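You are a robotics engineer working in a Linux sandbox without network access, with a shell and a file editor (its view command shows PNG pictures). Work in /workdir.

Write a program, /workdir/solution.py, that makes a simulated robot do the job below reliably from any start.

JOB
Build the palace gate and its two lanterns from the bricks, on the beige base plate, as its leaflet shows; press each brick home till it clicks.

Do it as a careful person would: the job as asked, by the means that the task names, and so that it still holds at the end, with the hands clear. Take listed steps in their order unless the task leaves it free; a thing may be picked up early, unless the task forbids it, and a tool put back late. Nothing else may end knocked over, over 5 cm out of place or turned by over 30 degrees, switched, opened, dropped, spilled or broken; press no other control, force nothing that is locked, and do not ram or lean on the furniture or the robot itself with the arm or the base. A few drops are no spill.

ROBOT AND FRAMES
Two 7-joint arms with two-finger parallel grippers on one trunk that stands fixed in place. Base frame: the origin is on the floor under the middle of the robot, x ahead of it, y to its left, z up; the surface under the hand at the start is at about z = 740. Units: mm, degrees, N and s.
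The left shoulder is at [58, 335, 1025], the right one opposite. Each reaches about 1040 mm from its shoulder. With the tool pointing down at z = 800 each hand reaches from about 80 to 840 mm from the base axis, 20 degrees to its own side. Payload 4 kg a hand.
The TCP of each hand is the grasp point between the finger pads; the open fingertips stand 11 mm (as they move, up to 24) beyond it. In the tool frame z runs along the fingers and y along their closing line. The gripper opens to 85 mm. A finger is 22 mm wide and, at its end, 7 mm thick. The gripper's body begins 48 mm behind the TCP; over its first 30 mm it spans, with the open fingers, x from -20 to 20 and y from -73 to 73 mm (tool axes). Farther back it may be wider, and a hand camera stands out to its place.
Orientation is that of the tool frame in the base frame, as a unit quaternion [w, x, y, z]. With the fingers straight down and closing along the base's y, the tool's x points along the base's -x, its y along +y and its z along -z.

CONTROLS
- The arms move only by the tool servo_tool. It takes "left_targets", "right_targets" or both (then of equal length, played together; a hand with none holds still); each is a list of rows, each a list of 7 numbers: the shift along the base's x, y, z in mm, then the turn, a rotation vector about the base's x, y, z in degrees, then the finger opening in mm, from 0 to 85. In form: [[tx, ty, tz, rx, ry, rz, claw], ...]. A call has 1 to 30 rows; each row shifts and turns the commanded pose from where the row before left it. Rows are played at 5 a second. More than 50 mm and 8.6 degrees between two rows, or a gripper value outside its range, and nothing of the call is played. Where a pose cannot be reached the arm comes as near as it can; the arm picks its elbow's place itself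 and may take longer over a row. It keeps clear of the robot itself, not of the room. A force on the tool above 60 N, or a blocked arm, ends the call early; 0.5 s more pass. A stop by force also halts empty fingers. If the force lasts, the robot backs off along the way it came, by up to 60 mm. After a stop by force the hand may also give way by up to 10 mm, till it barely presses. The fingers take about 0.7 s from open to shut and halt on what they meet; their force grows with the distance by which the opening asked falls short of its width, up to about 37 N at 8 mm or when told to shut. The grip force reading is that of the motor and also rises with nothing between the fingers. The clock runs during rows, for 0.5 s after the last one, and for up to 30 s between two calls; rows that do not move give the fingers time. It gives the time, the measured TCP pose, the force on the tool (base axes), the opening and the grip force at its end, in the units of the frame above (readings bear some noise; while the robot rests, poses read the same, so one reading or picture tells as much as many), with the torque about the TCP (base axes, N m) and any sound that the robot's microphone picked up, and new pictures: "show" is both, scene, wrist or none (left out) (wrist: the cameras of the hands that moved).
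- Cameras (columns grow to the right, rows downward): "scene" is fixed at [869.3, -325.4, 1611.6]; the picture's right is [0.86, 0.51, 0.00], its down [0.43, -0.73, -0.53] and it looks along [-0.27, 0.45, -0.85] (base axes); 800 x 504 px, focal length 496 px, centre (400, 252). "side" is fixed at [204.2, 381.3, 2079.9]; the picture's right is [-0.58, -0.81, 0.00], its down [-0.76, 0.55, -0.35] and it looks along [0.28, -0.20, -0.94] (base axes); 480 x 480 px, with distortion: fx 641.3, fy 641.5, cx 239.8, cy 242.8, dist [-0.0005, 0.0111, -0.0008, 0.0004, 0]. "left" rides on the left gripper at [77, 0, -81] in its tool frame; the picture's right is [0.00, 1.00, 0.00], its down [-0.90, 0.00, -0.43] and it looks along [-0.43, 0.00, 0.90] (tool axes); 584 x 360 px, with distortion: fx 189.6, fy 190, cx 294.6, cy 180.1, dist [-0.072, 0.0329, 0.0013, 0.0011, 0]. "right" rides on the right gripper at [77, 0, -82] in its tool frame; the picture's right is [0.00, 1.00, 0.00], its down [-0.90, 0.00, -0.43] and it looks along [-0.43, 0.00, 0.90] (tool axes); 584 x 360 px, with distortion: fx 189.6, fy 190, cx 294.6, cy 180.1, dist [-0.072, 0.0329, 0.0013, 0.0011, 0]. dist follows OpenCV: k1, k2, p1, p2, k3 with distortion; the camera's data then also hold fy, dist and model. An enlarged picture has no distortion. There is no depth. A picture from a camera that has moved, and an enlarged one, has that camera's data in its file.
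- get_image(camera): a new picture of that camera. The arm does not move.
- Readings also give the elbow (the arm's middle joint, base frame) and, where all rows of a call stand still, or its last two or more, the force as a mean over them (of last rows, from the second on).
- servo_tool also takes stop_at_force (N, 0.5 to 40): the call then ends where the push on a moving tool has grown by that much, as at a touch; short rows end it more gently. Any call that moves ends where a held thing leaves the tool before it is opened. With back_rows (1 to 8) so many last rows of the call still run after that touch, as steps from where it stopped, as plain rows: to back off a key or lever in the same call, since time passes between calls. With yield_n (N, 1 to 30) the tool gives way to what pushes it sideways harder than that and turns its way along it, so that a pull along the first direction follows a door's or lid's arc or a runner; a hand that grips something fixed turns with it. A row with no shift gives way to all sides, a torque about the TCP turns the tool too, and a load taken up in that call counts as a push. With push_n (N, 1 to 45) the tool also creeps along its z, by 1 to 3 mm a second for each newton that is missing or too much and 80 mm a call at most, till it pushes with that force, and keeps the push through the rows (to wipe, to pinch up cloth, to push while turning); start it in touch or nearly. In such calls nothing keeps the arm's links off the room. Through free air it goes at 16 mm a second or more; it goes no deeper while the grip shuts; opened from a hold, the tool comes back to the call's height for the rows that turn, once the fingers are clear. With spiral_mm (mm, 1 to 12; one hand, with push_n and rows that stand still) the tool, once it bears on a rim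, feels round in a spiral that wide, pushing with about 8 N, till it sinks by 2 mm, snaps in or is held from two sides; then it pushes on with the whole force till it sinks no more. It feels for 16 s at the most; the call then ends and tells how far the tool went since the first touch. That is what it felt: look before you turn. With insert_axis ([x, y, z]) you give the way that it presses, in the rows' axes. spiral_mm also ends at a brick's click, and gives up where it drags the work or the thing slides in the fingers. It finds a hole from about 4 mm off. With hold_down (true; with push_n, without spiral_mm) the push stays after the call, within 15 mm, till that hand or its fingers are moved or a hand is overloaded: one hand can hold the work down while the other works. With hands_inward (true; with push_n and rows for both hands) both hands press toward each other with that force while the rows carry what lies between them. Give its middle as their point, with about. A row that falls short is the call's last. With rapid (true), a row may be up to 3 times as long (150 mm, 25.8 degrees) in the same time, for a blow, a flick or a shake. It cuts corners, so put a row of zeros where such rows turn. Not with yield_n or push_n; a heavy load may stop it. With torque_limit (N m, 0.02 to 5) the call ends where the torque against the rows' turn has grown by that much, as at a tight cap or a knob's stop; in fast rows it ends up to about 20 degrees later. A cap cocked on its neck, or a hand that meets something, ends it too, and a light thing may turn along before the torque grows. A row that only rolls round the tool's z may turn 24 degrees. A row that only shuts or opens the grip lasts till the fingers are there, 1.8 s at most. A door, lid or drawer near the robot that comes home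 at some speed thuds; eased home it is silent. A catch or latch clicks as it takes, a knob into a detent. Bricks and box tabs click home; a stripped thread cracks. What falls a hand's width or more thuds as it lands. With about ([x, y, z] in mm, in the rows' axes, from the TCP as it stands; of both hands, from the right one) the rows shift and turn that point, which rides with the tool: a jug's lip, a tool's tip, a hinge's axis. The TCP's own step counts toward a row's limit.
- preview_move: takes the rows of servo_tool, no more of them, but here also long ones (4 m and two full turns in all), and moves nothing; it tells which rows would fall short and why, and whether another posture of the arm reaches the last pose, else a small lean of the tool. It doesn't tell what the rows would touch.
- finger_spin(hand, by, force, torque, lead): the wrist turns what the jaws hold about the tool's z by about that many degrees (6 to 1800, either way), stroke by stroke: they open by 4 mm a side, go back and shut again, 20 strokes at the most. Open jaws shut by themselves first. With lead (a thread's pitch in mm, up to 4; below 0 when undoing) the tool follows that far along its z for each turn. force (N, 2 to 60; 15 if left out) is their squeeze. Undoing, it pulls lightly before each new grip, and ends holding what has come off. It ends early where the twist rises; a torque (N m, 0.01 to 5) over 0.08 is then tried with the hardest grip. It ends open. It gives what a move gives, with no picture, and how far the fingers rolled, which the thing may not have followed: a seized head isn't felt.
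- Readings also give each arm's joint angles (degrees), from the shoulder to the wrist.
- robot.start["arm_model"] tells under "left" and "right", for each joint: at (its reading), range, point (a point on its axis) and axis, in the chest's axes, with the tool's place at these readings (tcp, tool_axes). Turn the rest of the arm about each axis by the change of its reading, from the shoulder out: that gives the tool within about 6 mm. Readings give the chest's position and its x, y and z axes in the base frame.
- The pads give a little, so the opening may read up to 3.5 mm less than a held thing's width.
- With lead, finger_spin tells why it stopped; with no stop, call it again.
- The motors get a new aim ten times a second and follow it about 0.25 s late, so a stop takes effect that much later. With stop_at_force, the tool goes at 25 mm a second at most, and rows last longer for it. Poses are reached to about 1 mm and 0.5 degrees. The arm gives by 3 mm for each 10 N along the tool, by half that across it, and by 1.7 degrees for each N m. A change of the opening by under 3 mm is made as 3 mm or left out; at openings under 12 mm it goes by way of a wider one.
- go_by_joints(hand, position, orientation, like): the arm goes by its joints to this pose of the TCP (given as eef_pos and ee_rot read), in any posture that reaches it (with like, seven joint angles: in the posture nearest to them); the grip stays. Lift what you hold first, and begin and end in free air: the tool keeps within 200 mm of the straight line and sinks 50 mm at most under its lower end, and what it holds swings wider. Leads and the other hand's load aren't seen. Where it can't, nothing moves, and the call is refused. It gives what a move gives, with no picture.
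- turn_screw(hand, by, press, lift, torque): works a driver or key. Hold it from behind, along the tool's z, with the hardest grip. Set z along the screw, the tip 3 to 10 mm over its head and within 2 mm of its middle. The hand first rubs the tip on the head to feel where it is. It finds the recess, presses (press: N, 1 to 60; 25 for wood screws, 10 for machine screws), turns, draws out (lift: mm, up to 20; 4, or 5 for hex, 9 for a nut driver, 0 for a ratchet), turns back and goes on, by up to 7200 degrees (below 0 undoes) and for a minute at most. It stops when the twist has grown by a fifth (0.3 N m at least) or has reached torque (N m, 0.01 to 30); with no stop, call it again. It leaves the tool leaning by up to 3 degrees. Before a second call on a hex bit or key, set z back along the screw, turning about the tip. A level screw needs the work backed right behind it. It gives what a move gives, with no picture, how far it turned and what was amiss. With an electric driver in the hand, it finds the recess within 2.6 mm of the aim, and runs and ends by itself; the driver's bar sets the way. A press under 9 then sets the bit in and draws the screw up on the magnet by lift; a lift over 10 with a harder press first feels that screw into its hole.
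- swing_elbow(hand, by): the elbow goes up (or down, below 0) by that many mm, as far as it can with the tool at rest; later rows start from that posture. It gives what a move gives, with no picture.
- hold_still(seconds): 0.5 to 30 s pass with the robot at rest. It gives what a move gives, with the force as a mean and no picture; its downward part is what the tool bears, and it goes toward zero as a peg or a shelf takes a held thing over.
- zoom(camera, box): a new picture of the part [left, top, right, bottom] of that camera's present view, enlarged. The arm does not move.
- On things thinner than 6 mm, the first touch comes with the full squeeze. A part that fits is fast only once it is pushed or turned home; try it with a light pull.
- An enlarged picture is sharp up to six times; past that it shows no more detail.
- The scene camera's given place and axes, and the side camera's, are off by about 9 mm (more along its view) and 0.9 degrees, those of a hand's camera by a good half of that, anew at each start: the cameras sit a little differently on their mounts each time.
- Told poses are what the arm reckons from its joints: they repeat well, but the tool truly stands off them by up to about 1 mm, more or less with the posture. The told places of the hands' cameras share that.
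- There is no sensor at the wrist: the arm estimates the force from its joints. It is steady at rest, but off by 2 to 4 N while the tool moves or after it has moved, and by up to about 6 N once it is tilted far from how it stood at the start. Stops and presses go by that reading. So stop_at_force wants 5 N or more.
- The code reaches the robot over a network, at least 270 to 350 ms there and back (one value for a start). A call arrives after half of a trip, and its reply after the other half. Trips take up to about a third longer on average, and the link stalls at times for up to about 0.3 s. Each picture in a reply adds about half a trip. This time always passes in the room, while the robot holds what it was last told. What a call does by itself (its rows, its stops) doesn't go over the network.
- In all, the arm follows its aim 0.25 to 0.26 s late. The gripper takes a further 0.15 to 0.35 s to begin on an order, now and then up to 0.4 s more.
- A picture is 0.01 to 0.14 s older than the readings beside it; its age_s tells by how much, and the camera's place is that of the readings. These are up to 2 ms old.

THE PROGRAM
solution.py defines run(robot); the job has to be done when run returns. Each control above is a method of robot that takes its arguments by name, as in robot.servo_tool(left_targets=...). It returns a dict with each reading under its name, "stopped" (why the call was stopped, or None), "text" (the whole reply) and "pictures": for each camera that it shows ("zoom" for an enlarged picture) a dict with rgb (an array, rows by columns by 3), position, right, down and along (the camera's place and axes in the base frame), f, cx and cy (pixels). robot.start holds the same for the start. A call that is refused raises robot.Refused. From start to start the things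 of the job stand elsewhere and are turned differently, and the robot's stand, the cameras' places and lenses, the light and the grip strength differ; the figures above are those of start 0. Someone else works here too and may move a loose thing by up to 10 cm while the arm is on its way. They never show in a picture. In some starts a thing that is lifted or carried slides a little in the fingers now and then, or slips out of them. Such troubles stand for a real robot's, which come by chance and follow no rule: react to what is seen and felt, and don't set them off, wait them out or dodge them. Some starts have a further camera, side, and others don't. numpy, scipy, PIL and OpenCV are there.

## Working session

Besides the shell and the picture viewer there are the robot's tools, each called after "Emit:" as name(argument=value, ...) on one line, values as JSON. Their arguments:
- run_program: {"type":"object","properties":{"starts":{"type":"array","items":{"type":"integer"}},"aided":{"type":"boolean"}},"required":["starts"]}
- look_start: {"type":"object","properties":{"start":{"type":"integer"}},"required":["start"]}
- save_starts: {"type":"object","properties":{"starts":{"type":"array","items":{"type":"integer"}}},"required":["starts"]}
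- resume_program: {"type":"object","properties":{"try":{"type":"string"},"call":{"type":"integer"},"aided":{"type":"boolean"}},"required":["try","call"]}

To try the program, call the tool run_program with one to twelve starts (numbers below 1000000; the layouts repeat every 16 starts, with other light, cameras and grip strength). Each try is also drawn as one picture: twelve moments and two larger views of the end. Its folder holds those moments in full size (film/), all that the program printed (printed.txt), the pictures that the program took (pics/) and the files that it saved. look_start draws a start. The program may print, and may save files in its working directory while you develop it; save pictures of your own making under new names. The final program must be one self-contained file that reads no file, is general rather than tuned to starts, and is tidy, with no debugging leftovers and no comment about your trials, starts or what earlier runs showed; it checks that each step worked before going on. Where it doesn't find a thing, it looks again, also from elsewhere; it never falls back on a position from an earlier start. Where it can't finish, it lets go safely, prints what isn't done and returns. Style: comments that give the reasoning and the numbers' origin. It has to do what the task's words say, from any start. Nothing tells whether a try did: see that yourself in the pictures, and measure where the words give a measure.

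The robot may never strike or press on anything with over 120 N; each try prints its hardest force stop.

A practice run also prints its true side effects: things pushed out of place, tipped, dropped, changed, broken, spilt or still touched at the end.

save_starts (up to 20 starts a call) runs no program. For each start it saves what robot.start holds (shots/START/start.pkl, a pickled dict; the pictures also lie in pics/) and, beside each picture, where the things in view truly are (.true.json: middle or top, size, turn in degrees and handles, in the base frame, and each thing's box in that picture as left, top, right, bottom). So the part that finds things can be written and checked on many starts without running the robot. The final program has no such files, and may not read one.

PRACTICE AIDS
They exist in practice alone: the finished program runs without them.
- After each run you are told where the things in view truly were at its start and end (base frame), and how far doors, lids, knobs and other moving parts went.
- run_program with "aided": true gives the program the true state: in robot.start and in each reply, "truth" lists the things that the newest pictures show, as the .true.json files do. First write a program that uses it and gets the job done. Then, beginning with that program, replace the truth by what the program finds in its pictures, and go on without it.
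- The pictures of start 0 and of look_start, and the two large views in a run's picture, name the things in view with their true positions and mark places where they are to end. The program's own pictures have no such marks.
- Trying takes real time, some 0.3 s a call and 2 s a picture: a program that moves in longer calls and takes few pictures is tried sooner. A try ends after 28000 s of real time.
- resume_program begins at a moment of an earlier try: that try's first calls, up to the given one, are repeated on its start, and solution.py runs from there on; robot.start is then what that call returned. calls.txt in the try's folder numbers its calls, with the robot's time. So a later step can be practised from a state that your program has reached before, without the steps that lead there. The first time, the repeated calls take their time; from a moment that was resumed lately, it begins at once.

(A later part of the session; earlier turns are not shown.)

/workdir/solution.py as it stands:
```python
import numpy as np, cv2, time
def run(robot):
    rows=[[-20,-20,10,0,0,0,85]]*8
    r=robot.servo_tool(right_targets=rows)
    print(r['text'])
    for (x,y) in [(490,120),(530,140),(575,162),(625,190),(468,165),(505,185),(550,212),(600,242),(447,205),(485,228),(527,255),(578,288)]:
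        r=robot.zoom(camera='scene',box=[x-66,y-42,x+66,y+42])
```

View /workdir/v/leafA.png

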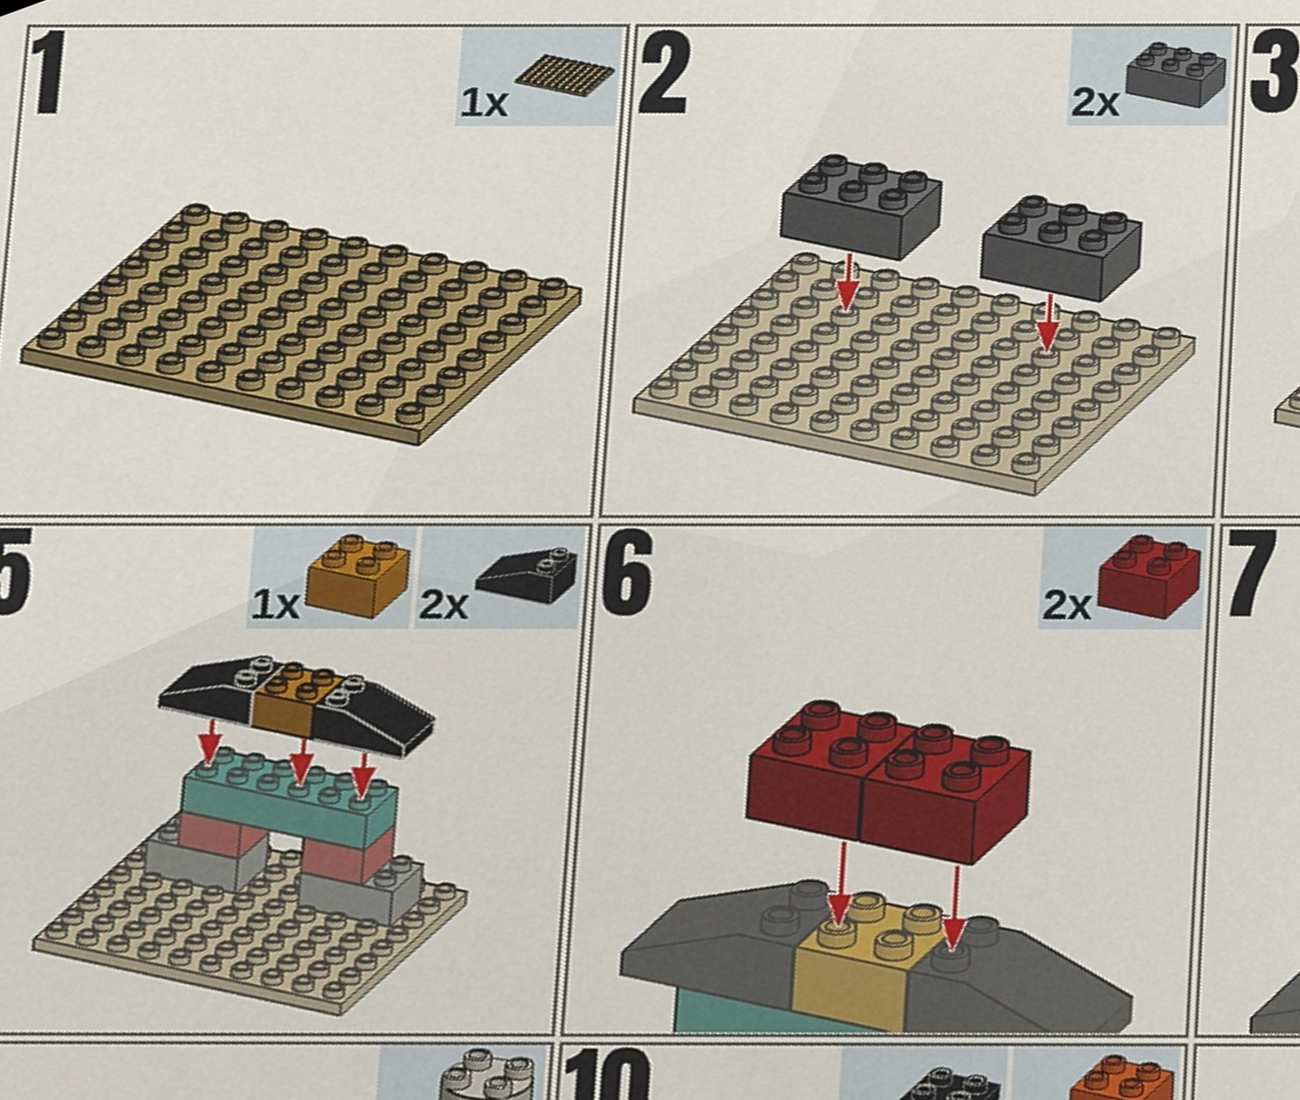

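View /workdir/v/leafB.png

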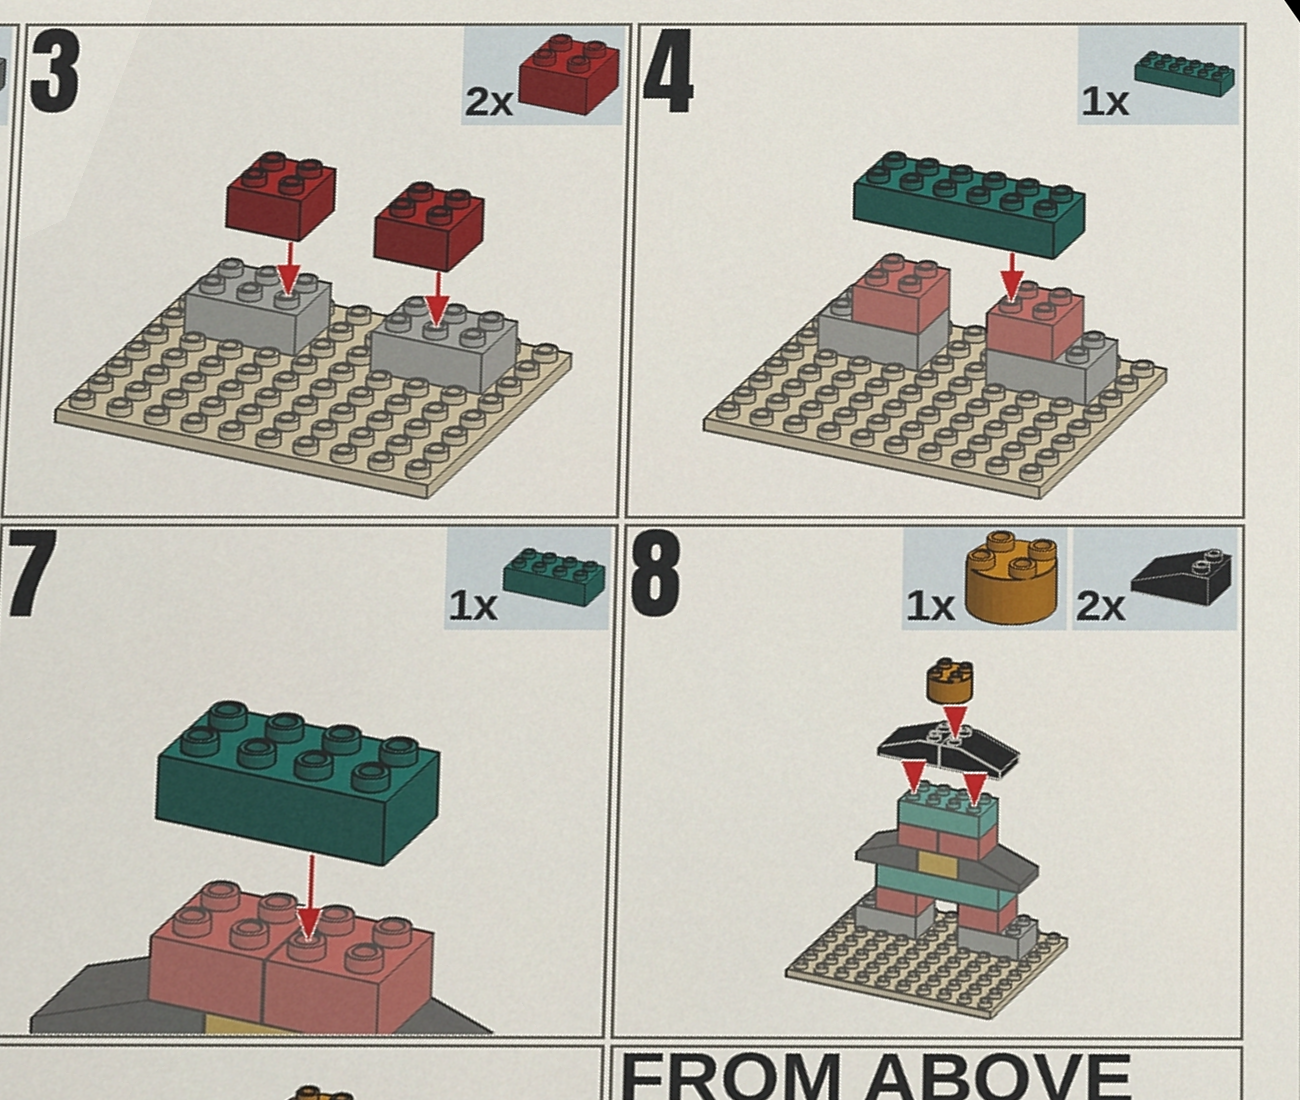

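View /workdir/v/leafC.png

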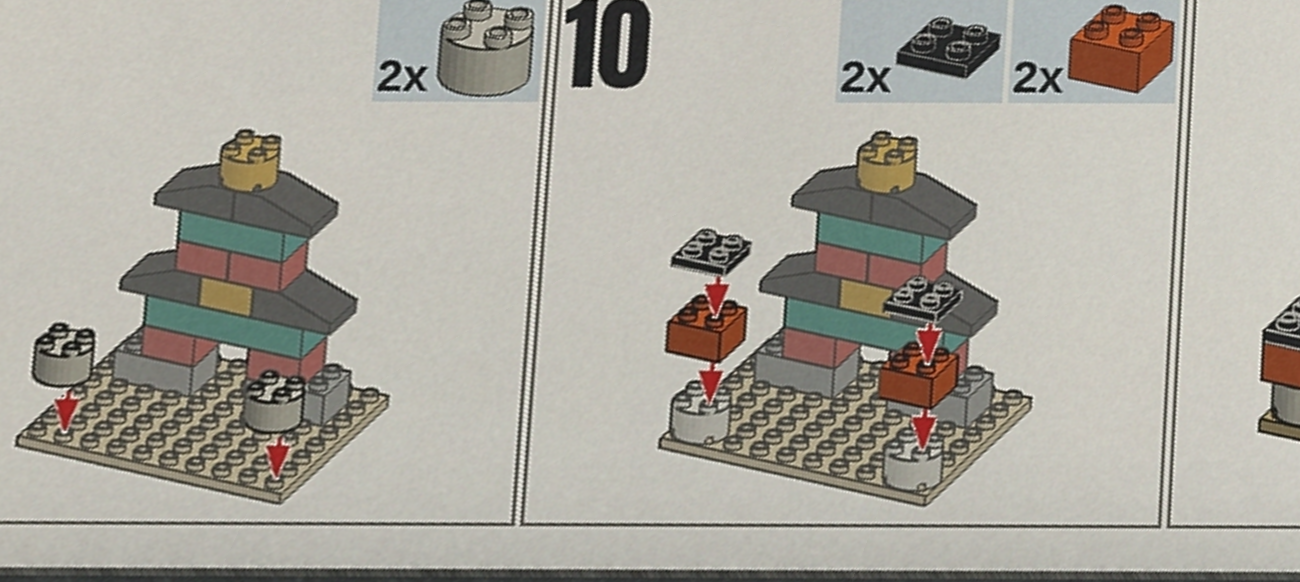

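View /workdir/v/leafD.png

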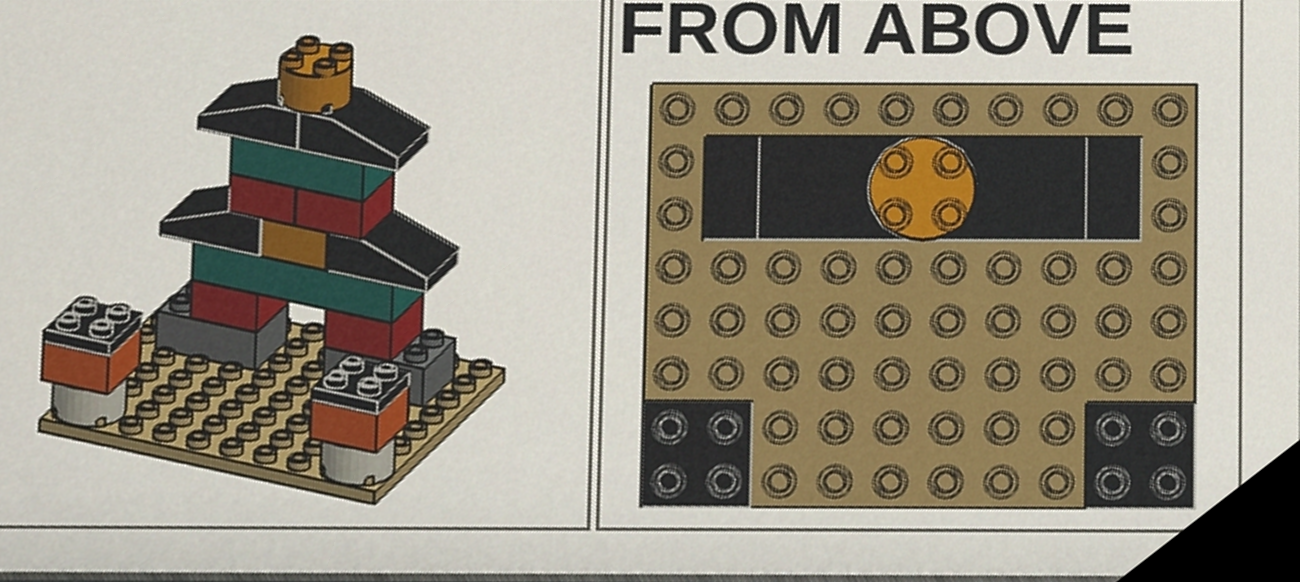

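Emit:
save_starts(starts=[16,17,25,41,1001,5012])

```text
shots/16: start.pkl, pics/000_scene.true.json, pics/000_right.true.json, pics/000_left.true.json, pics/000_side.true.json
shots/17: start.pkl, pics/000_scene.true.json, pics/000_right.true.json, pics/000_left.true.json, pics/000_side.true.json
shots/25: start.pkl, pics/000_scene.true.json, pics/000_right.true.json, pics/000_left.true.json, pics/000_side.true.json
shots/41: start.pkl, pics/000_scene.true.json, pics/000_right.true.json, pics/000_left.true.json, pics/000_side.true.json
shots/1001: start.pkl, pics/000_scene.true.json, pics/000_right.true.json, pics/000_left.true.json, pics/000_side.true.json
shots/5012: start.pkl, pics/000_scene.true.json, pics/000_right.true.json, pics/000_left.true.json, pics/000_side.true.json
```

```bash
cd /workdir
python3 -c "
import json,glob,pickle
import numpy as np
for s in [0,16,1,17,9,25,41,1001,4,5012]:
    things={}
    for f in glob.glob(f'shots/{s}/pics/*.true.json'):
        for t in json.load(open(f))['things']:
            things[(t['name'],tuple(t['centre']))]=t
    d=pickle.load(open(f'shots/{s}/start.pkl','rb'))
    print('start',s,list(d['pictures']),d['left_eef_pos'],d['right_eef_pos'], d['pictures']['scene']['position'], d['pictures']['scene']['f'], d['pictures']['left']['f'],d['pictures']['left']['cx'],d['pictures']['left']['dist'])
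    print([ (t['centre'][:2],t['yaw']) for k,t in sorted(things.items())][:6])
def bp(s,u,v,z=740):
    p=pickle.load(open(f'shots/{s}/start.pkl','rb'))['pictures']['scene']
    d=p['along']+p['right']*(u-p['cx'])/p['f']+p['down']*(v-p['cy'])/p['f']
    return np.round(p['position']+d*(z-p['position'][2])/d[2])[:2]
print(0,'corner',bp(0,412,112),'far corner',bp(0,738,245),'front edge',bp(0,78,503),'leaf',bp(0,513,408),bp(0,549,220))
print(1,'corner',bp(1,330,113),'front',bp(1,213,503),'leaf',bp(1,630,328),bp(1,537,162))
print(4,'corner',bp(4,212,222),'far',bp(4,464,82),'front',bp(4,615,492),'leaf',bp(4,618,247),bp(4,472,146))
print(5,'corner',bp(5,362,84),'far',bp(5,750,160),'front',bp(5,115,503),'leaf',bp(5,540,349),bp(5,572,159))
print(9,'corner',bp(9,150,221),'front',bp(9,540,503),'leaf',bp(9,509,210),bp(9,362,118))
print(11,'corner',bp(11,236,155),'front',bp(11,453,503),'leaf',bp(11,578,249),bp(11,474,103))
print(8,'corner',bp(8,236,175),'front',bp(8,362,503),'leaf',bp(8,542,273),bp(8,443,155))
print(14,'leaf',bp(14,596,338),bp(14,433,218),'letters',bp(14,587,465),bp(14,627,420),bp(14,695,445))
"
```

```text
start 0 ['scene', 'right', 'left', 'side'] [477.8, 257.4, 1043.0] [518.0, -163.3, 1024.7] [ 869.3 -325.4 1611.6] 496.0 189.6 294.6 [-0.072   0.0329  0.0013  0.0011  0.    ]
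[([576.0, 76.0], 169.0), ([447.0, 40.0], 78.0), ([584.0, 410.0], 98.0), ([678.0, 500.0], 5.0), ([768.0, 39.0], -94.0), ([501.0, -57.0], 68.0)]
start 16 ['scene', 'right', 'left', 'side'] [465.6, 280.5, 1034.5] [428.4, -168.5, 1073.4] [ 500.2 -383.2 1641.6] 513.1 189.6 294.6 [-0.072   0.0329  0.0013  0.0011  0.    ]
[([576.0, 76.0], 169.0), ([447.0, 40.0], 78.0), ([584.0, 410.0], 98.0), ([678.0, 500.0], 5.0), ([768.0, 39.0], -94.0), ([501.0, -57.0], 68.0)]
start 1 ['scene', 'right', 'left', 'side'] [480.3, 253.2, 1039.8] [432.5, -156.4, 1055.3] [ 620.9 -630.7 1418.2] 574.9 189.6 294.6 [-0.072   0.0329  0.0013  0.0011  0.    ]
[([696.0, -33.0], 157.0), ([605.0, 113.0], 96.0), ([750.0, 192.0], 71.0), ([759.0, 368.0], 50.0), ([791.0, -211.0], 97.0), ([451.0, -25.0], 55.0)]
start 17 ['scene', 'right', 'left', 'side'] [489.0, 237.5, 1023.0] [507.1, -195.2, 1015.1] [  347.1 -1237.5  1833.2] 692.4 189.6 294.6 [-0.072   0.0329  0.0013  0.0011  0.    ]
[([696.0, -33.0], 157.0), ([605.0, 113.0], 96.0), ([750.0, 192.0], 71.0), ([759.0, 368.0], 50.0), ([791.0, -211.0], 97.0), ([451.0, -25.0], 55.0)]
start 9 ['scene', 'right', 'left', 'side'] [432.5, 156.7, 1056.0] [456.8, -293.7, 1053.7] [  61.4 -358.6 1582.4] 587.2 189.6 294.6 [-0.072   0.0329  0.0013  0.0011  0.    ]
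[([595.0, 90.0], 0.0), ([443.0, 63.0], -160.0), ([509.0, -33.0], 55.0), ([629.0, -30.0], -176.0), ([859.0, 416.0], 88.0), ([597.0, -107.0], -158.0)]
start 25 ['scene', 'right', 'left', 'side'] [448.9, 98.2, 1057.4] [459.2, -291.5, 1040.9] [ 676.7 -526.9 1604.7] 611.0 189.6 294.6 [-0.072   0.0329  0.0013  0.0011  0.    ]
[([595.0, 90.0], 0.0), ([443.0, 63.0], -160.0), ([509.0, -33.0], 55.0), ([629.0, -30.0], -176.0), ([859.0, 416.0], 88.0), ([597.0, -107.0], -158.0)]
start 41 ['scene', 'right', 'left', 'side'] [532.1, 110.2, 981.1] [482.3, -250.2, 1011.6] [1022.9 -266.4 1631.2] 652.6 189.6 294.6 [-0.072   0.0329  0.0013  0.0011  0.    ]
[([595.0, 90.0], 0.0), ([443.0, 63.0], -160.0), ([509.0, -33.0], 55.0), ([629.0, -30.0], -176.0), ([859.0, 416.0], 88.0), ([597.0, -107.0], -158.0)]
start 1001 ['scene', 'right', 'left', 'side'] [437.7, 140.3, 1052.4] [499.8, -342.7, 1037.5] [ 825.3 -702.9 1387.2] 643.0 189.6 294.6 [-0.072   0.0329  0.0013  0.0011  0.    ]
[([595.0, 90.0], 0.0), ([443.0, 63.0], -160.0), ([509.0, -33.0], 55.0), ([629.0, -30.0], -176.0), ([859.0, 416.0], 88.0), ([597.0, -107.0], -158.0)]
start 4 ['scene', 'right', 'left', 'side'] [426.7, 171.8, 1084.7] [501.1, -212.0, 1059.5] [ -38.7 -332.2 1427.9] 586.0 189.6 294.6 [-0.072   0.0329  0.0013  0.0011  0.    ]
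[([660.0, 67.0], 3.0), ([437.0, 231.0], 147.0), ([454.0, 333.0], -47.0), ([478.0, -13.0], 113.0), ([747.0, 307.0], 76.0), ([495.0, 145.0], -30.0)]
start 5012 ['scene', 'right', 'left', 'side'] [491.5, 231.7, 1017.7] [516.9, -166.9, 997.7] [ 915.1 -424.  1554.4] 498.3 189.6 294.6 [-0.072   0.0329  0.0013  0.0011  0.    ]
[([660.0, 67.0], 3.0), ([437.0, 231.0], 147.0), ([454.0, 333.0], -47.0), ([478.0, -13.0], 113.0), ([747.0, 307.0], 76.0), ([495.0, 145.0], -30.0)]
0 corner [412. 511.] far corner [1194.  513.] front edge [ 394. -518.] leaf [925. -34.] [830. 373.]
1 corner [395. 483.] front [ 387. -374.] leaf [928. -84.] [834. 326.]
4 corner [377. 500.] far [1164.  495.] front [ 387. -306.] leaf [ 812. -106.] [919. 292.]
5 corner [377. 552.] far [1184.  569.] front [ 392. -370.] leaf [869.  25.] [854. 460.]
9 corner [405. 524.] front [ 391. -352.] leaf [861. -28.] [917. 403.]
11 corner [288. 565.] front [ 300. -260.] leaf [766.  -7.] [823. 426.]
8 corner [329. 546.] front [ 338. -238.] leaf [791.  19.] [791. 432.]
14 leaf [ 815. -256.] [700.  96.] letters [ 677. -418.] [ 769. -388.] [ 830. -456.]
```

```bash
cd /workdir; cat > explib.py <<'EOF'
import numpy as np, cv2, time, pickle
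from scipy.spatial.transform import Rotation as Rot
def down(yaw,lean=0):
    return Rot.from_euler('z',yaw,degrees=True)*Rot.from_euler('y',180+lean,degrees=True)
def q2r(q): return Rot.from_quat([q[1],q[2],q[3],q[0]])
class X:
    def __init__(s,robot):
        s.r=robot; s.last=robot.start; s.op={'left':85,'right':85}; s.log=[]
    def pose(s,h): return np.array(s.last[h+'_eef_pos']), q2r(s.last[h+'_ee_rot'])
    def servo(s,h,rows,**k):
        t=time.time()
        r=s.r.servo_tool(**{h+'_targets':[[float(x) for x in w] for w in rows]},**k); s.last=r
        s.op[h]=rows[-1][6]
        print('servo',h,len(rows),k,'real %.1f'%(time.time()-t),'t',r['time'],'pos',r[h+'_eef_pos'],'F',r[h+'_force'],'T',r[h+'_ft_torque'],'op',r[h+'_opening'],r[h+'_grip_force'],'stop',r['stopped'],{k:v for k,v in r.items() if not k.startswith(('left','right','chest','text','pictures','truth','time','stopped'))})
        return r
    def go(s,h,p,R=None,op=None,step=40,**k):
        p0,R0=s.pose(h); R=R0 if R is None else R
        d=np.array(p)-p0; w=(R*R0.inv()).as_rotvec(degrees=True)
        n=int(max(1,np.ceil(np.linalg.norm(d)/step),np.ceil(np.linalg.norm(w)/8)))
        op=s.op[h] if op is None else op
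        while n>30:
            pass
        return s.servo(h,[[*(d/n),*(w/n),op]]*n,**k)
    def look(s,h,p,z,tag=None):
        c=s.r.start['pictures'].get(h)
        return None
    def zoom(s,cam,box,tag=None):
        r=s.r.zoom(camera=cam,box=[float(b) for b in box]); p=r['pictures']['zoom']
        s.log.append(dict(tag=tag,cam=cam,pic=p,state={k:v for k,v in s.last.items() if k not in('pictures','text')},truth=r.get('truth')))
        return p
    def zoom_at(s,cam,P,k,tag=None):
        if cam in('left','right'):
            p,R=s.pose(cam); q=R.inv().apply(np.array(P)-p)-[77,0,-81.5]
            x=q[1]; y=q@[-.903,0,-.43]; z=q@[-.43,0,.903]
            u,v=294.6+189.6*x/z,180.1+190*y/z; W,H=584,360
        else:
            c=s.r.start['pictures'][cam]; q=np.array(P)-c['position']; z=q@c['along']
            u,v=c['cx']+c['f']*(q@c['right'])/z,c['cy']+c['f']*(q@c['down'])/z; H,W=c['rgb'].shape[:2]
        w,h=W/k/2,H/k/2
        u=min(max(u,w),W-w); v=min(max(v,h),H-h)
        return s.zoom(cam,[u-w,v-h,u+w,v+h],tag)
    def save(s): pickle.dump(s.log,open('log.pkl','wb'))
EOF
cat > e1.py <<'EOF'
def run(robot):
    x=X(robot)
    x.go('right',[600,-300,850],down(0))
    for op in [85,60,44,32,20,0]:
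        x.go('right',[800,-230,775],down(0),op=op)  if False else None
        x.go('right',[480,-330,775],down(0),op=op)
        x.servo('right',[[0,0,0,0,0,0,op]]*4)
        r=x.servo('right',[[0,0,-2,0,0,0,op]]*15,stop_at_force=6)
        r=x.servo('right',[[0,0,0,0,0,0,op]]*3)
        r=x.servo('right',[[0,0,-1,0,0,0,op]]*2+[[0,0,0,0,0,0,op]]*3)
        r=x.servo('right',[[0,0,-1,0,0,0,op]]*2+[[0,0,0,0,0,0,op]]*3)
    print(r['text'])
    x.go('right',[480,-330,800],down(0),op=32)
    x.go('right',[600,-100,850],down(30),op=32)
    x.zoom_at('scene',[600,-100,950],2,'g30')
    x.zoom('right',[0,0,584,360])
    x.go('right',[600,-100,850],down(120),op=32)
    print(x.last['text'])
    x.zoom_at('scene',[600,-100,950],2,'g120')
    x.save()
EOF
cat explib.py e1.py > solution.py
```

```text
(no output)
```

Emit:
run_program(starts=[13], aided=true)

```text
start 13: the program ran to its end; ended at 75 s after 43 calls; force stops 0; side effects: none; picture: runs/006_start13/film.png
truly, at the start (base frame, mm): beige base plate middle [559.0, 64.0, 745.0], turned -62.0 degrees; grey two-by-three brick middle [506.0, -148.0, 752.0], turned -70.0 degrees; grey two-by-three brick middle [786.0, 403.0, 752.0], turned -58.0 degrees; red two-by-two brick middle [422.0, -90.0, 752.0], turned -105.0 degrees; red two-by-two brick middle [544.0, -87.0, 752.0], turned -79.0 degrees; teal two-by-six brick middle [644.0, 456.0, 752.0], turned 87.0 degrees; black two-by-three sloped brick middle [736.0, -80.0, 752.0], turned 124.0 degrees; yellow two-by-two brick middle [654.0, -97.0, 752.0], turned -76.0 degrees; black two-by-three sloped brick middle [702.0, 206.0, 752.0], turned 97.0 degrees; red two-by-two brick middle [494.0, 307.0, 752.0], turned 98.0 degrees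; red two-by-two brick middle [639.0, -153.0, 752.0], turned -107.0 degrees; teal two-by-four brick middle [464.0, 391.0, 752.0], turned -112.0 degrees; black two-by-three sloped brick middle [388.0, 182.0, 752.0], turned 17.0 degrees; black two-by-three sloped brick middle [443.0, 248.0, 752.0], turned -18.0 degrees; yellow round brick middle [717.0, 73.0, 752.0], turned 114.0 degrees; white round brick middle [516.0, 215.0, 752.0], turned -119.0 degrees
truly, at the end (base frame, mm): beige base plate middle [559.0, 64.0, 745.0], turned -62.0 degrees; grey two-by-three brick middle [506.0, -148.0, 752.0], turned -70.0 degrees; grey two-by-three brick middle [786.0, 403.0, 752.0], turned -58.0 degrees; red two-by-two brick middle [422.0, -90.0, 752.0], turned -105.0 degrees; red two-by-two brick middle [544.0, -87.0, 752.0], turned -79.0 degrees; teal two-by-six brick middle [644.0, 456.0, 752.0], turned 87.0 degrees; black two-by-three sloped brick middle [736.0, -80.0, 752.0], turned 124.0 degrees; yellow two-by-two brick middle [654.0, -97.0, 752.0], turned -76.0 degrees; black two-by-three sloped brick middle [702.0, 206.0, 752.0], turned 97.0 degrees; red two-by-two brick middle [494.0, 307.0, 752.0], turned 98.0 degrees; red two-by-two brick middle [639.0, -153.0, 752.0], turned -107.0 degrees; teal two-by-four brick middle [464.0, 391.0, 752.0], turned -112.0 degrees; black two-by-three sloped brick middle [388.0, 182.0, 752.0], turned 17.0 degrees; black two-by-three sloped brick middle [443.0, 248.0, 752.0], turned -18.0 degrees; yellow round brick middle [717.0, 73.0, 752.0], turned 114.0 degrees; white round brick middle [516.0, 215.0, 752.0], turned -119.0 degrees
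ol got {}
servo right 3 {} real 1.5 t 63.8 pos [480.0, -329.8, 763.9] F [0.3, 1.4, -0.8] T [-0.16, 0.14, 0.02] op 0.0 20.2 stop None {}
servo right 5 {} real 2.4 t 65.7 pos [479.9, -329.8, 763.8] F [-0.7, 1.6, 3.5] T [-0.19, 0.1, 0.02] op 0.0 20.1 stop None {}
servo right 5 {} real 1.5 t 67.5 pos [479.9, -329.7, 763.7] F [-1.9, 1.3, 7.7] T [-0.18, 0.08, 0.01] op 0.0 20.3 stop None {}
time: 67.5
left_eef_pos: [481.7, 252.2, 1002.0]
left_ee_rot: [0.0, 0.0, 1.0, 0.0]
left_force: [0.0, 1.2, 0.3]
left_mean force: [-0.02, 1.19, 0.39]
left_ft_torque: [-0.25, 0.0, -0.09]
left_opening: 85.1
left_grip_force: 0.1
left_joint angles: [-11.0, 21.6, -30.1, 91.3, 11.4, 70.1, 158.8]
left_elbow: [207.9, 365.0, 1416.9]
right_eef_pos: [479.9, -329.7, 763.7]
right_ee_rot: [-0.002, -0.001, 1.0, -0.001]
right_force: [-1.9, 1.3, 7.7]
right_mean force: [-1.85, 1.28, 7.9]
right_ft_torque: [-0.18, 0.08, 0.01]
right_opening: 0.0
right_grip_force: 20.3
right_joint angles: [-16.2, 42.7, -23.6, 110.6, 30.0, 33.1, 152.5]
right_elbow: [331.1, -415.0, 1336.1]
right joints allow a turn about the tool's z of: [360.0, -60.0]
chest position: [-0.3, -0.1, 1024.8]
chest axes: [[1.0, 0.0, 0.0002], [0.0, 1.0, -0.0001], [-0.0002, 0.0001, 1.0]]
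servo right 1 {} real 1.3 t 69.0 pos [479.5, -330.3, 796.1] F [-1.9, 1.1, -1.0] T [-0.11, -0.21, -0.01] op 31.9 0.0 stop None {}
servo right 7 {} real 2.3 t 71.4 pos [600.0, -99.6, 849.5] F [-1.1, -0.4, -2.3] T [0.1, -0.19, 0.03] op 31.9 0.0 stop None {}
servo right 12 {} real 1.9 t 74.7 pos [600.5, -99.8, 849.7] F [-2.4, -0.6, 1.2] T [0.12, -0.31, -0.01] op 31.9 0.1 stop None {}
time: 74.7
left_eef_pos: [481.9, 252.0, 1002.0]
left_ee_rot: [0.0, 0.0, 1.0, 0.0]
left_force: [0.0, 1.5, 1.1]
left_ft_torque: [-0.22, -0.01, -0.04]
left_opening: 85.1
left_grip_force: 0.0
left_joint angles: [-11.0, 21.6, -30.1, 91.3, 11.4, 70.1, 158.8]
left_elbow: [207.9, 365.0, 1416.9]
right_eef_pos: [600.5, -99.8, 849.7]
right_ee_rot: [0.002, -0.507, 0.862, 0.003]
right_force: [-2.4, -0.6, 1.2]
right_ft_torque: [0.12, -0.31, -0.01]
right_opening: 31.9
right_grip_force: 0.1
right_joint angles: [-5.1, 82.8, -100.9, 69.5, 86.8, 102.2, 175.5]
right_elbow: [473.9, -380.0, 1084.0]
right hand out of reach, approached as far as the arm can: row 5 (row 5: joint 7 at its end (1 is at the shoulder); short by 0.0 mm and 7.0 degrees)
right joints allow a turn about the tool's z of: [360.0, 0.0]
chest position: [-0.1, -0.2, 1024.8]
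chest axes: [[1.0, 0.0, 0.0], [0.0, 1.0, 0.0], [0.0, 0.0, 1.0]]
```

```bash
cd /workdir; grep ^servo runs/006_start13/printed.txt | cut -c1-190; ls runs/006_start13 runs/006_start13/pics | head -40
```

```text
servo right 6 {} real 1.9 t 1.9 pos [600.2, -299.6, 849.6] F [0.2, 1.8, -0.5] T [-0.28, 0.06, 0.09] op 85.1 0.0 stop None {}
servo right 4 {} real 1.2 t 3.6 pos [479.5, -330.3, 775.4] F [-1.3, 3.1, 0.8] T [-0.4, -0.14, 0.0] op 85.1 0.0 stop None {}
servo right 4 {} real 1.1 t 5.2 pos [479.5, -330.3, 775.3] F [-1.0, 3.0, 1.1] T [-0.37, -0.1, -0.06] op 85.1 0.1 stop None {}
servo right 15 {'stop_at_force': 6} real 3.2 t 9.1 pos [480.1, -330.3, 750.9] F [-0.9, 1.2, 0.9] T [-0.18, -0.15, 0.03] op 85.1 0.5 stop stopped in row 15 (right hand): the force on the tool
servo right 3 {} real 1.0 t 10.6 pos [480.0, -330.5, 750.9] F [-0.9, 1.0, 0.6] T [-0.17, -0.15, 0.03] op 85.1 0.1 stop None {}
servo right 5 {} real 1.7 t 12.4 pos [480.0, -330.5, 750.8] F [-2.0, 0.9, 4.8] T [-0.17, -0.14, 0.03] op 85.1 0.6 stop None {}
servo right 5 {} real 1.2 t 14.2 pos [480.0, -330.5, 750.8] F [-3.2, 0.9, 9.4] T [-0.17, -0.13, 0.03] op 85.6 0.7 stop None {}
servo right 1 {} real 1.0 t 15.8 pos [479.4, -329.3, 770.3] F [-2.4, 1.7, -0.3] T [-0.25, -0.28, -0.07] op 60.5 0.1 stop None {}
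servo right 4 {} real 1.5 t 17.5 pos [479.3, -329.4, 770.2] F [-2.3, 1.7, -0.2] T [-0.25, -0.28, -0.07] op 60.1 0.0 stop None {}
servo right 15 {'stop_at_force': 6} real 1.6 t 20.1 pos [479.7, -329.9, 758.8] F [-0.9, 0.8, 0.6] T [-0.1, -0.07, -0.03] op 60.5 0.1 stop stopped in row 9 (right hand): the force on the tool
servo right 3 {} real 0.9 t 21.7 pos [479.8, -330.0, 758.8] F [-1.1, 0.9, -0.1] T [-0.11, -0.08, -0.02] op 60.5 0.1 stop None {}
servo right 5 {} real 1.7 t 23.5 pos [479.8, -330.0, 758.8] F [-1.8, 0.7, 3.9] T [-0.08, -0.05, -0.03] op 60.5 0.1 stop None {}
servo right 5 {} real 1.1 t 25.4 pos [479.8, -329.9, 758.5] F [-2.8, 0.8, 7.9] T [-0.08, -0.02, -0.03] op 61.2 1.4 stop None {}
servo right 1 {} real 1.0 t 26.9 pos [479.5, -329.9, 771.0] F [-1.5, -0.1, -0.1] T [0.05, -0.17, -0.02] op 44.0 0.1 stop None {}
servo right 4 {} real 1.8 t 28.6 pos [479.5, -329.9, 771.0] F [-1.5, -0.3, -0.2] T [0.07, -0.18, -0.02] op 44.0 0.1 stop None {}
servo right 15 {'stop_at_force': 6} real 1.6 t 30.8 pos [479.9, -329.8, 761.8] F [-0.7, 0.3, 1.4] T [0.01, -0.01, 0.05] op 44.0 0.1 stop stopped in row 7 (right hand): the force on the tool 
servo right 3 {} real 0.9 t 32.2 pos [479.9, -329.9, 761.8] F [-0.7, 0.4, 0.9] T [0.0, 0.0, 0.06] op 44.0 0.1 stop None {}
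servo right 5 {} real 2.2 t 34.1 pos [479.9, -329.9, 761.8] F [-1.6, 0.2, 5.4] T [0.02, 0.05, 0.06] op 44.0 0.5 stop None {}
servo right 5 {} real 1.4 t 36.0 pos [479.9, -329.8, 761.7] F [-3.0, 0.4, 9.9] T [0.01, 0.04, 0.06] op 44.4 0.5 stop None {}
servo right 1 {} real 1.4 t 37.5 pos [479.7, -330.0, 771.2] F [-0.7, 0.4, -1.1] T [-0.09, -0.01, 0.01] op 32.3 0.1 stop None {}
servo right 4 {} real 2.1 t 39.2 pos [479.6, -330.0, 771.2] F [-0.7, 0.6, -1.0] T [-0.12, -0.01, 0.01] op 32.3 0.0 stop None {}
servo right 15 {'stop_at_force': 6} real 1.9 t 41.3 pos [480.1, -329.8, 763.3] F [0.2, 0.8, 0.5] T [-0.03, 0.2, -0.05] op 32.3 0.4 stop stopped in row 6 (right hand): the force on the tool c
servo right 3 {} real 1.3 t 42.8 pos [480.1, -329.9, 763.3] F [0.2, 0.9, -0.2] T [-0.05, 0.21, -0.04] op 32.3 0.1 stop None {}
servo right 5 {} real 2.0 t 44.6 pos [480.1, -329.9, 763.3] F [-0.6, 0.9, 4.4] T [-0.04, 0.27, -0.04] op 32.3 0.4 stop None {}
servo right 5 {} real 1.4 t 46.5 pos [480.1, -329.9, 763.2] F [-1.9, 0.6, 8.6] T [-0.01, 0.28, -0.04] op 32.3 0.3 stop None {}
servo right 1 {} real 1.4 t 48.0 pos [479.6, -330.6, 770.9] F [-1.1, 1.2, -0.4] T [-0.18, -0.11, -0.03] op 20.0 0.1 stop None {}
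servo right 4 {} real 1.8 t 49.7 pos [479.6, -330.6, 770.9] F [-1.2, 1.3, -0.5] T [-0.19, -0.13, -0.03] op 20.0 0.1 stop None {}
servo right 15 {'stop_at_force': 6} real 1.6 t 51.8 pos [480.1, -330.4, 764.0] F [0.0, -0.2, 0.0] T [0.01, 0.04, -0.07] op 20.0 0.2 stop stopped in row 6 (right hand): the force on the tool 
servo right 3 {} real 1.0 t 53.2 pos [480.1, -330.4, 764.0] F [0.1, 0.0, -0.7] T [0.01, 0.06, -0.06] op 20.0 0.0 stop None {}
servo right 5 {} real 1.8 t 55.0 pos [480.2, -330.4, 764.0] F [-0.9, -0.2, 3.8] T [0.04, 0.1, -0.06] op 20.0 0.1 stop None {}
servo right 5 {} real 1.5 t 56.9 pos [480.1, -330.4, 763.9] F [-2.0, -0.3, 8.1] T [0.04, 0.13, -0.06] op 20.0 0.0 stop None {}
servo right 1 {} real 1.5 t 58.5 pos [480.0, -329.5, 771.1] F [-0.8, 1.3, -0.1] T [-0.17, -0.1, 0.03] op 0.0 19.9 stop None {}
servo right 4 {} real 1.8 t 60.1 pos [479.9, -329.5, 771.0] F [-0.8, 1.5, -0.4] T [-0.19, -0.1, 0.03] op 0.0 20.5 stop None {}
servo right 15 {'stop_at_force': 6} real 1.8 t 62.3 pos [479.9, -329.8, 763.8] F [-0.1, 1.5, -0.1] T [-0.18, 0.12, 0.01] op 0.0 20.2 stop stopped in row 6 (right hand): the force on the tool
servo right 3 {} real 1.5 t 63.8 pos [480.0, -329.8, 763.9] F [0.3, 1.4, -0.8] T [-0.16, 0.14, 0.02] op 0.0 20.2 stop None {}
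servo right 5 {} real 2.4 t 65.7 pos [479.9, -329.8, 763.8] F [-0.7, 1.6, 3.5] T [-0.19, 0.1, 0.02] op 0.0 20.1 stop None {}
servo right 5 {} real 1.5 t 67.5 pos [479.9, -329.7, 763.7] F [-1.9, 1.3, 7.7] T [-0.18, 0.08, 0.01] op 0.0 20.3 stop None {}
servo right 1 {} real 1.3 t 69.0 pos [479.5, -330.3, 796.1] F [-1.9, 1.1, -1.0] T [-0.11, -0.21, -0.01] op 31.9 0.0 stop None {}
servo right 7 {} real 2.3 t 71.4 pos [600.0, -99.6, 849.5] F [-1.1, -0.4, -2.3] T [0.1, -0.19, 0.03] op 31.9 0.0 stop None {}
servo right 12 {} real 1.9 t 74.7 pos [600.5, -99.8, 849.7] F [-2.4, -0.6, 1.2] T [0.12, -0.31, -0.01] op 31.9 0.1 stop None {}
runs/006_start13:
calls.txt
film
film.png
log.pkl
pics
printed.txt
solution.py

runs/006_start13/pics:
000_left.json
000_left.png
000_right.json
000_right.png
000_scene.json
000_scene.png
000_side.json
000_side.png
053_zoom.json
053_zoom.png
054_zoom.json
054_zoom.png
057_zoom.json
057_zoom.png
```

```bash
cd /workdir; python3 -c "
import cv2,glob,numpy as np
f=sorted(glob.glob('runs/006_start13/pics/*zoom.png'))
ims=[cv2.imread(x) for x in f]
a=np.hstack([ims[0],ims[2]]); b=np.zeros((360,1600,3),np.uint8); b[:ims[1].shape[0],:584]=ims[1]
cv2.imwrite('v/t.png',np.vstack([a,b]))"
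```

```text
(no output)
```

View /workdir/v/t.png

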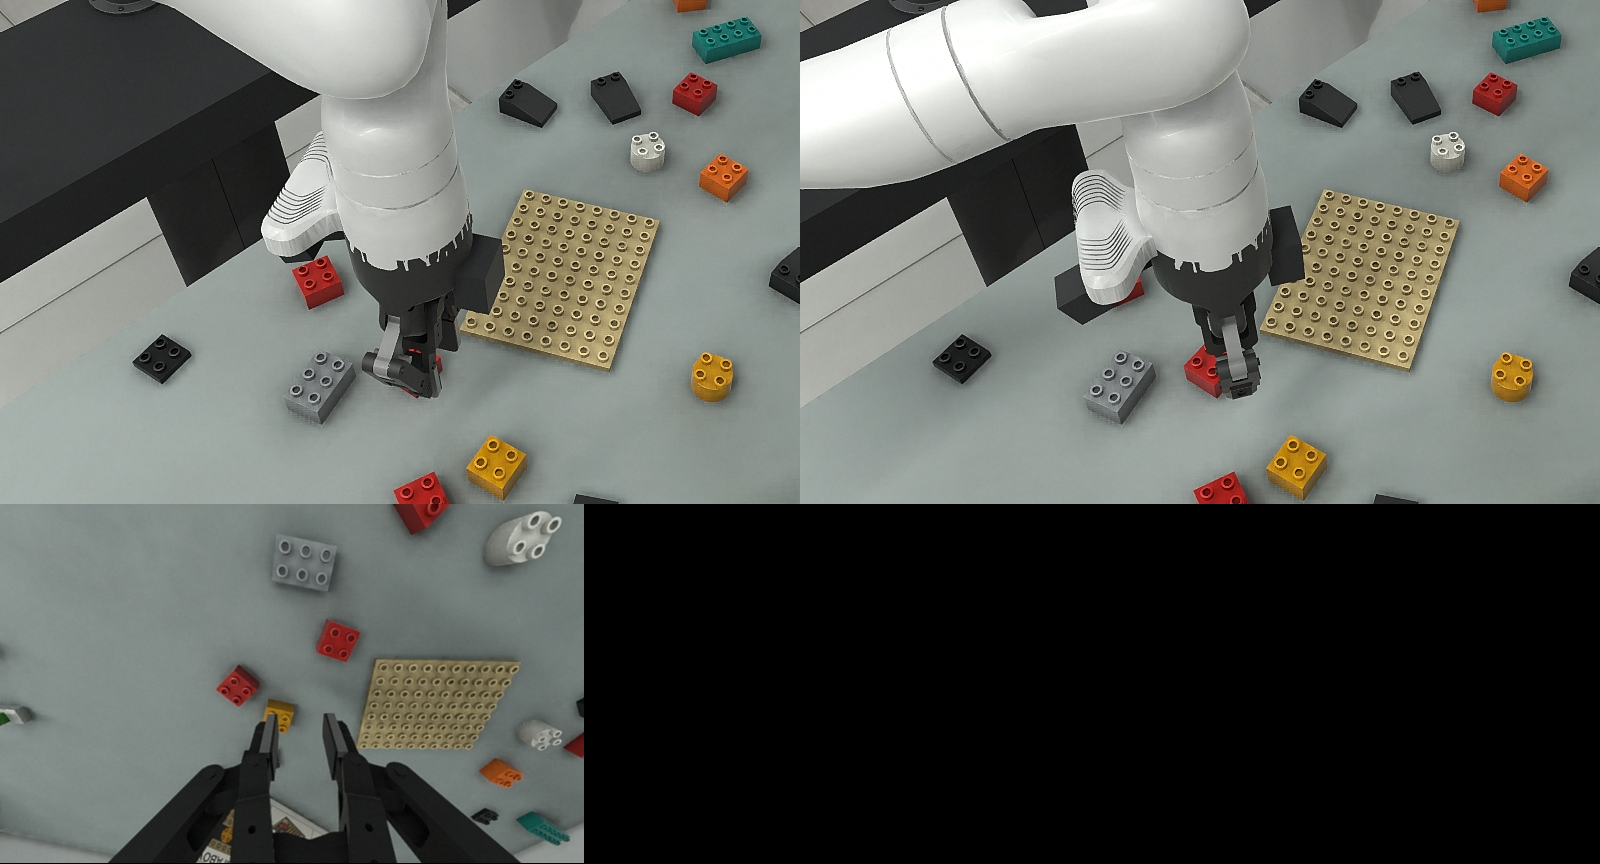

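```bash
cd /workdir
cat > e2.py <<'EOF'
def run(robot):
    x=X(robot)
    # left camera looks level at the right hand
    x.go('right',[520,-150,900],down(0),op=44)
    Rl=Rot.from_euler('x',-80,degrees=True)*down(0)
    x.go('left',[520,150,1000],Rl)
    print(x.last['text'])
    x.zoom_at('left',[520,-150,1000],1.5,'side0')
    x.go('right',[520,-150,900],down(-90),op=44)
    print(x.last['text'])
    x.zoom_at('left',[520,-150,1000],1.5,'side90')
    x.go('right',[520,-150,900],down(-180),op=32)
    print(x.last['text'])
    x.zoom_at('left',[520,-150,1000],1.5,'side180')
    x.go('right',[520,-150,900],down(-270),op=85)
    print(x.last['text'])
    x.zoom_at('left',[520,-150,1000],1.5,'side270')
    x.go('left',[480,300,1000],down(0))
    x.go('left',[450,400,1000],down(90))
    print(x.last['text'])
    x.zoom('left',[0,0,584,360],'wall')
    x.go('left',[300,400,1000],down(90))
    print(x.last['text'])
    x.zoom('left',[0,0,584,360],'wall')
    x.save()
EOF
cat explib.py e2.py > solution.py
```

```text
(no output)
```

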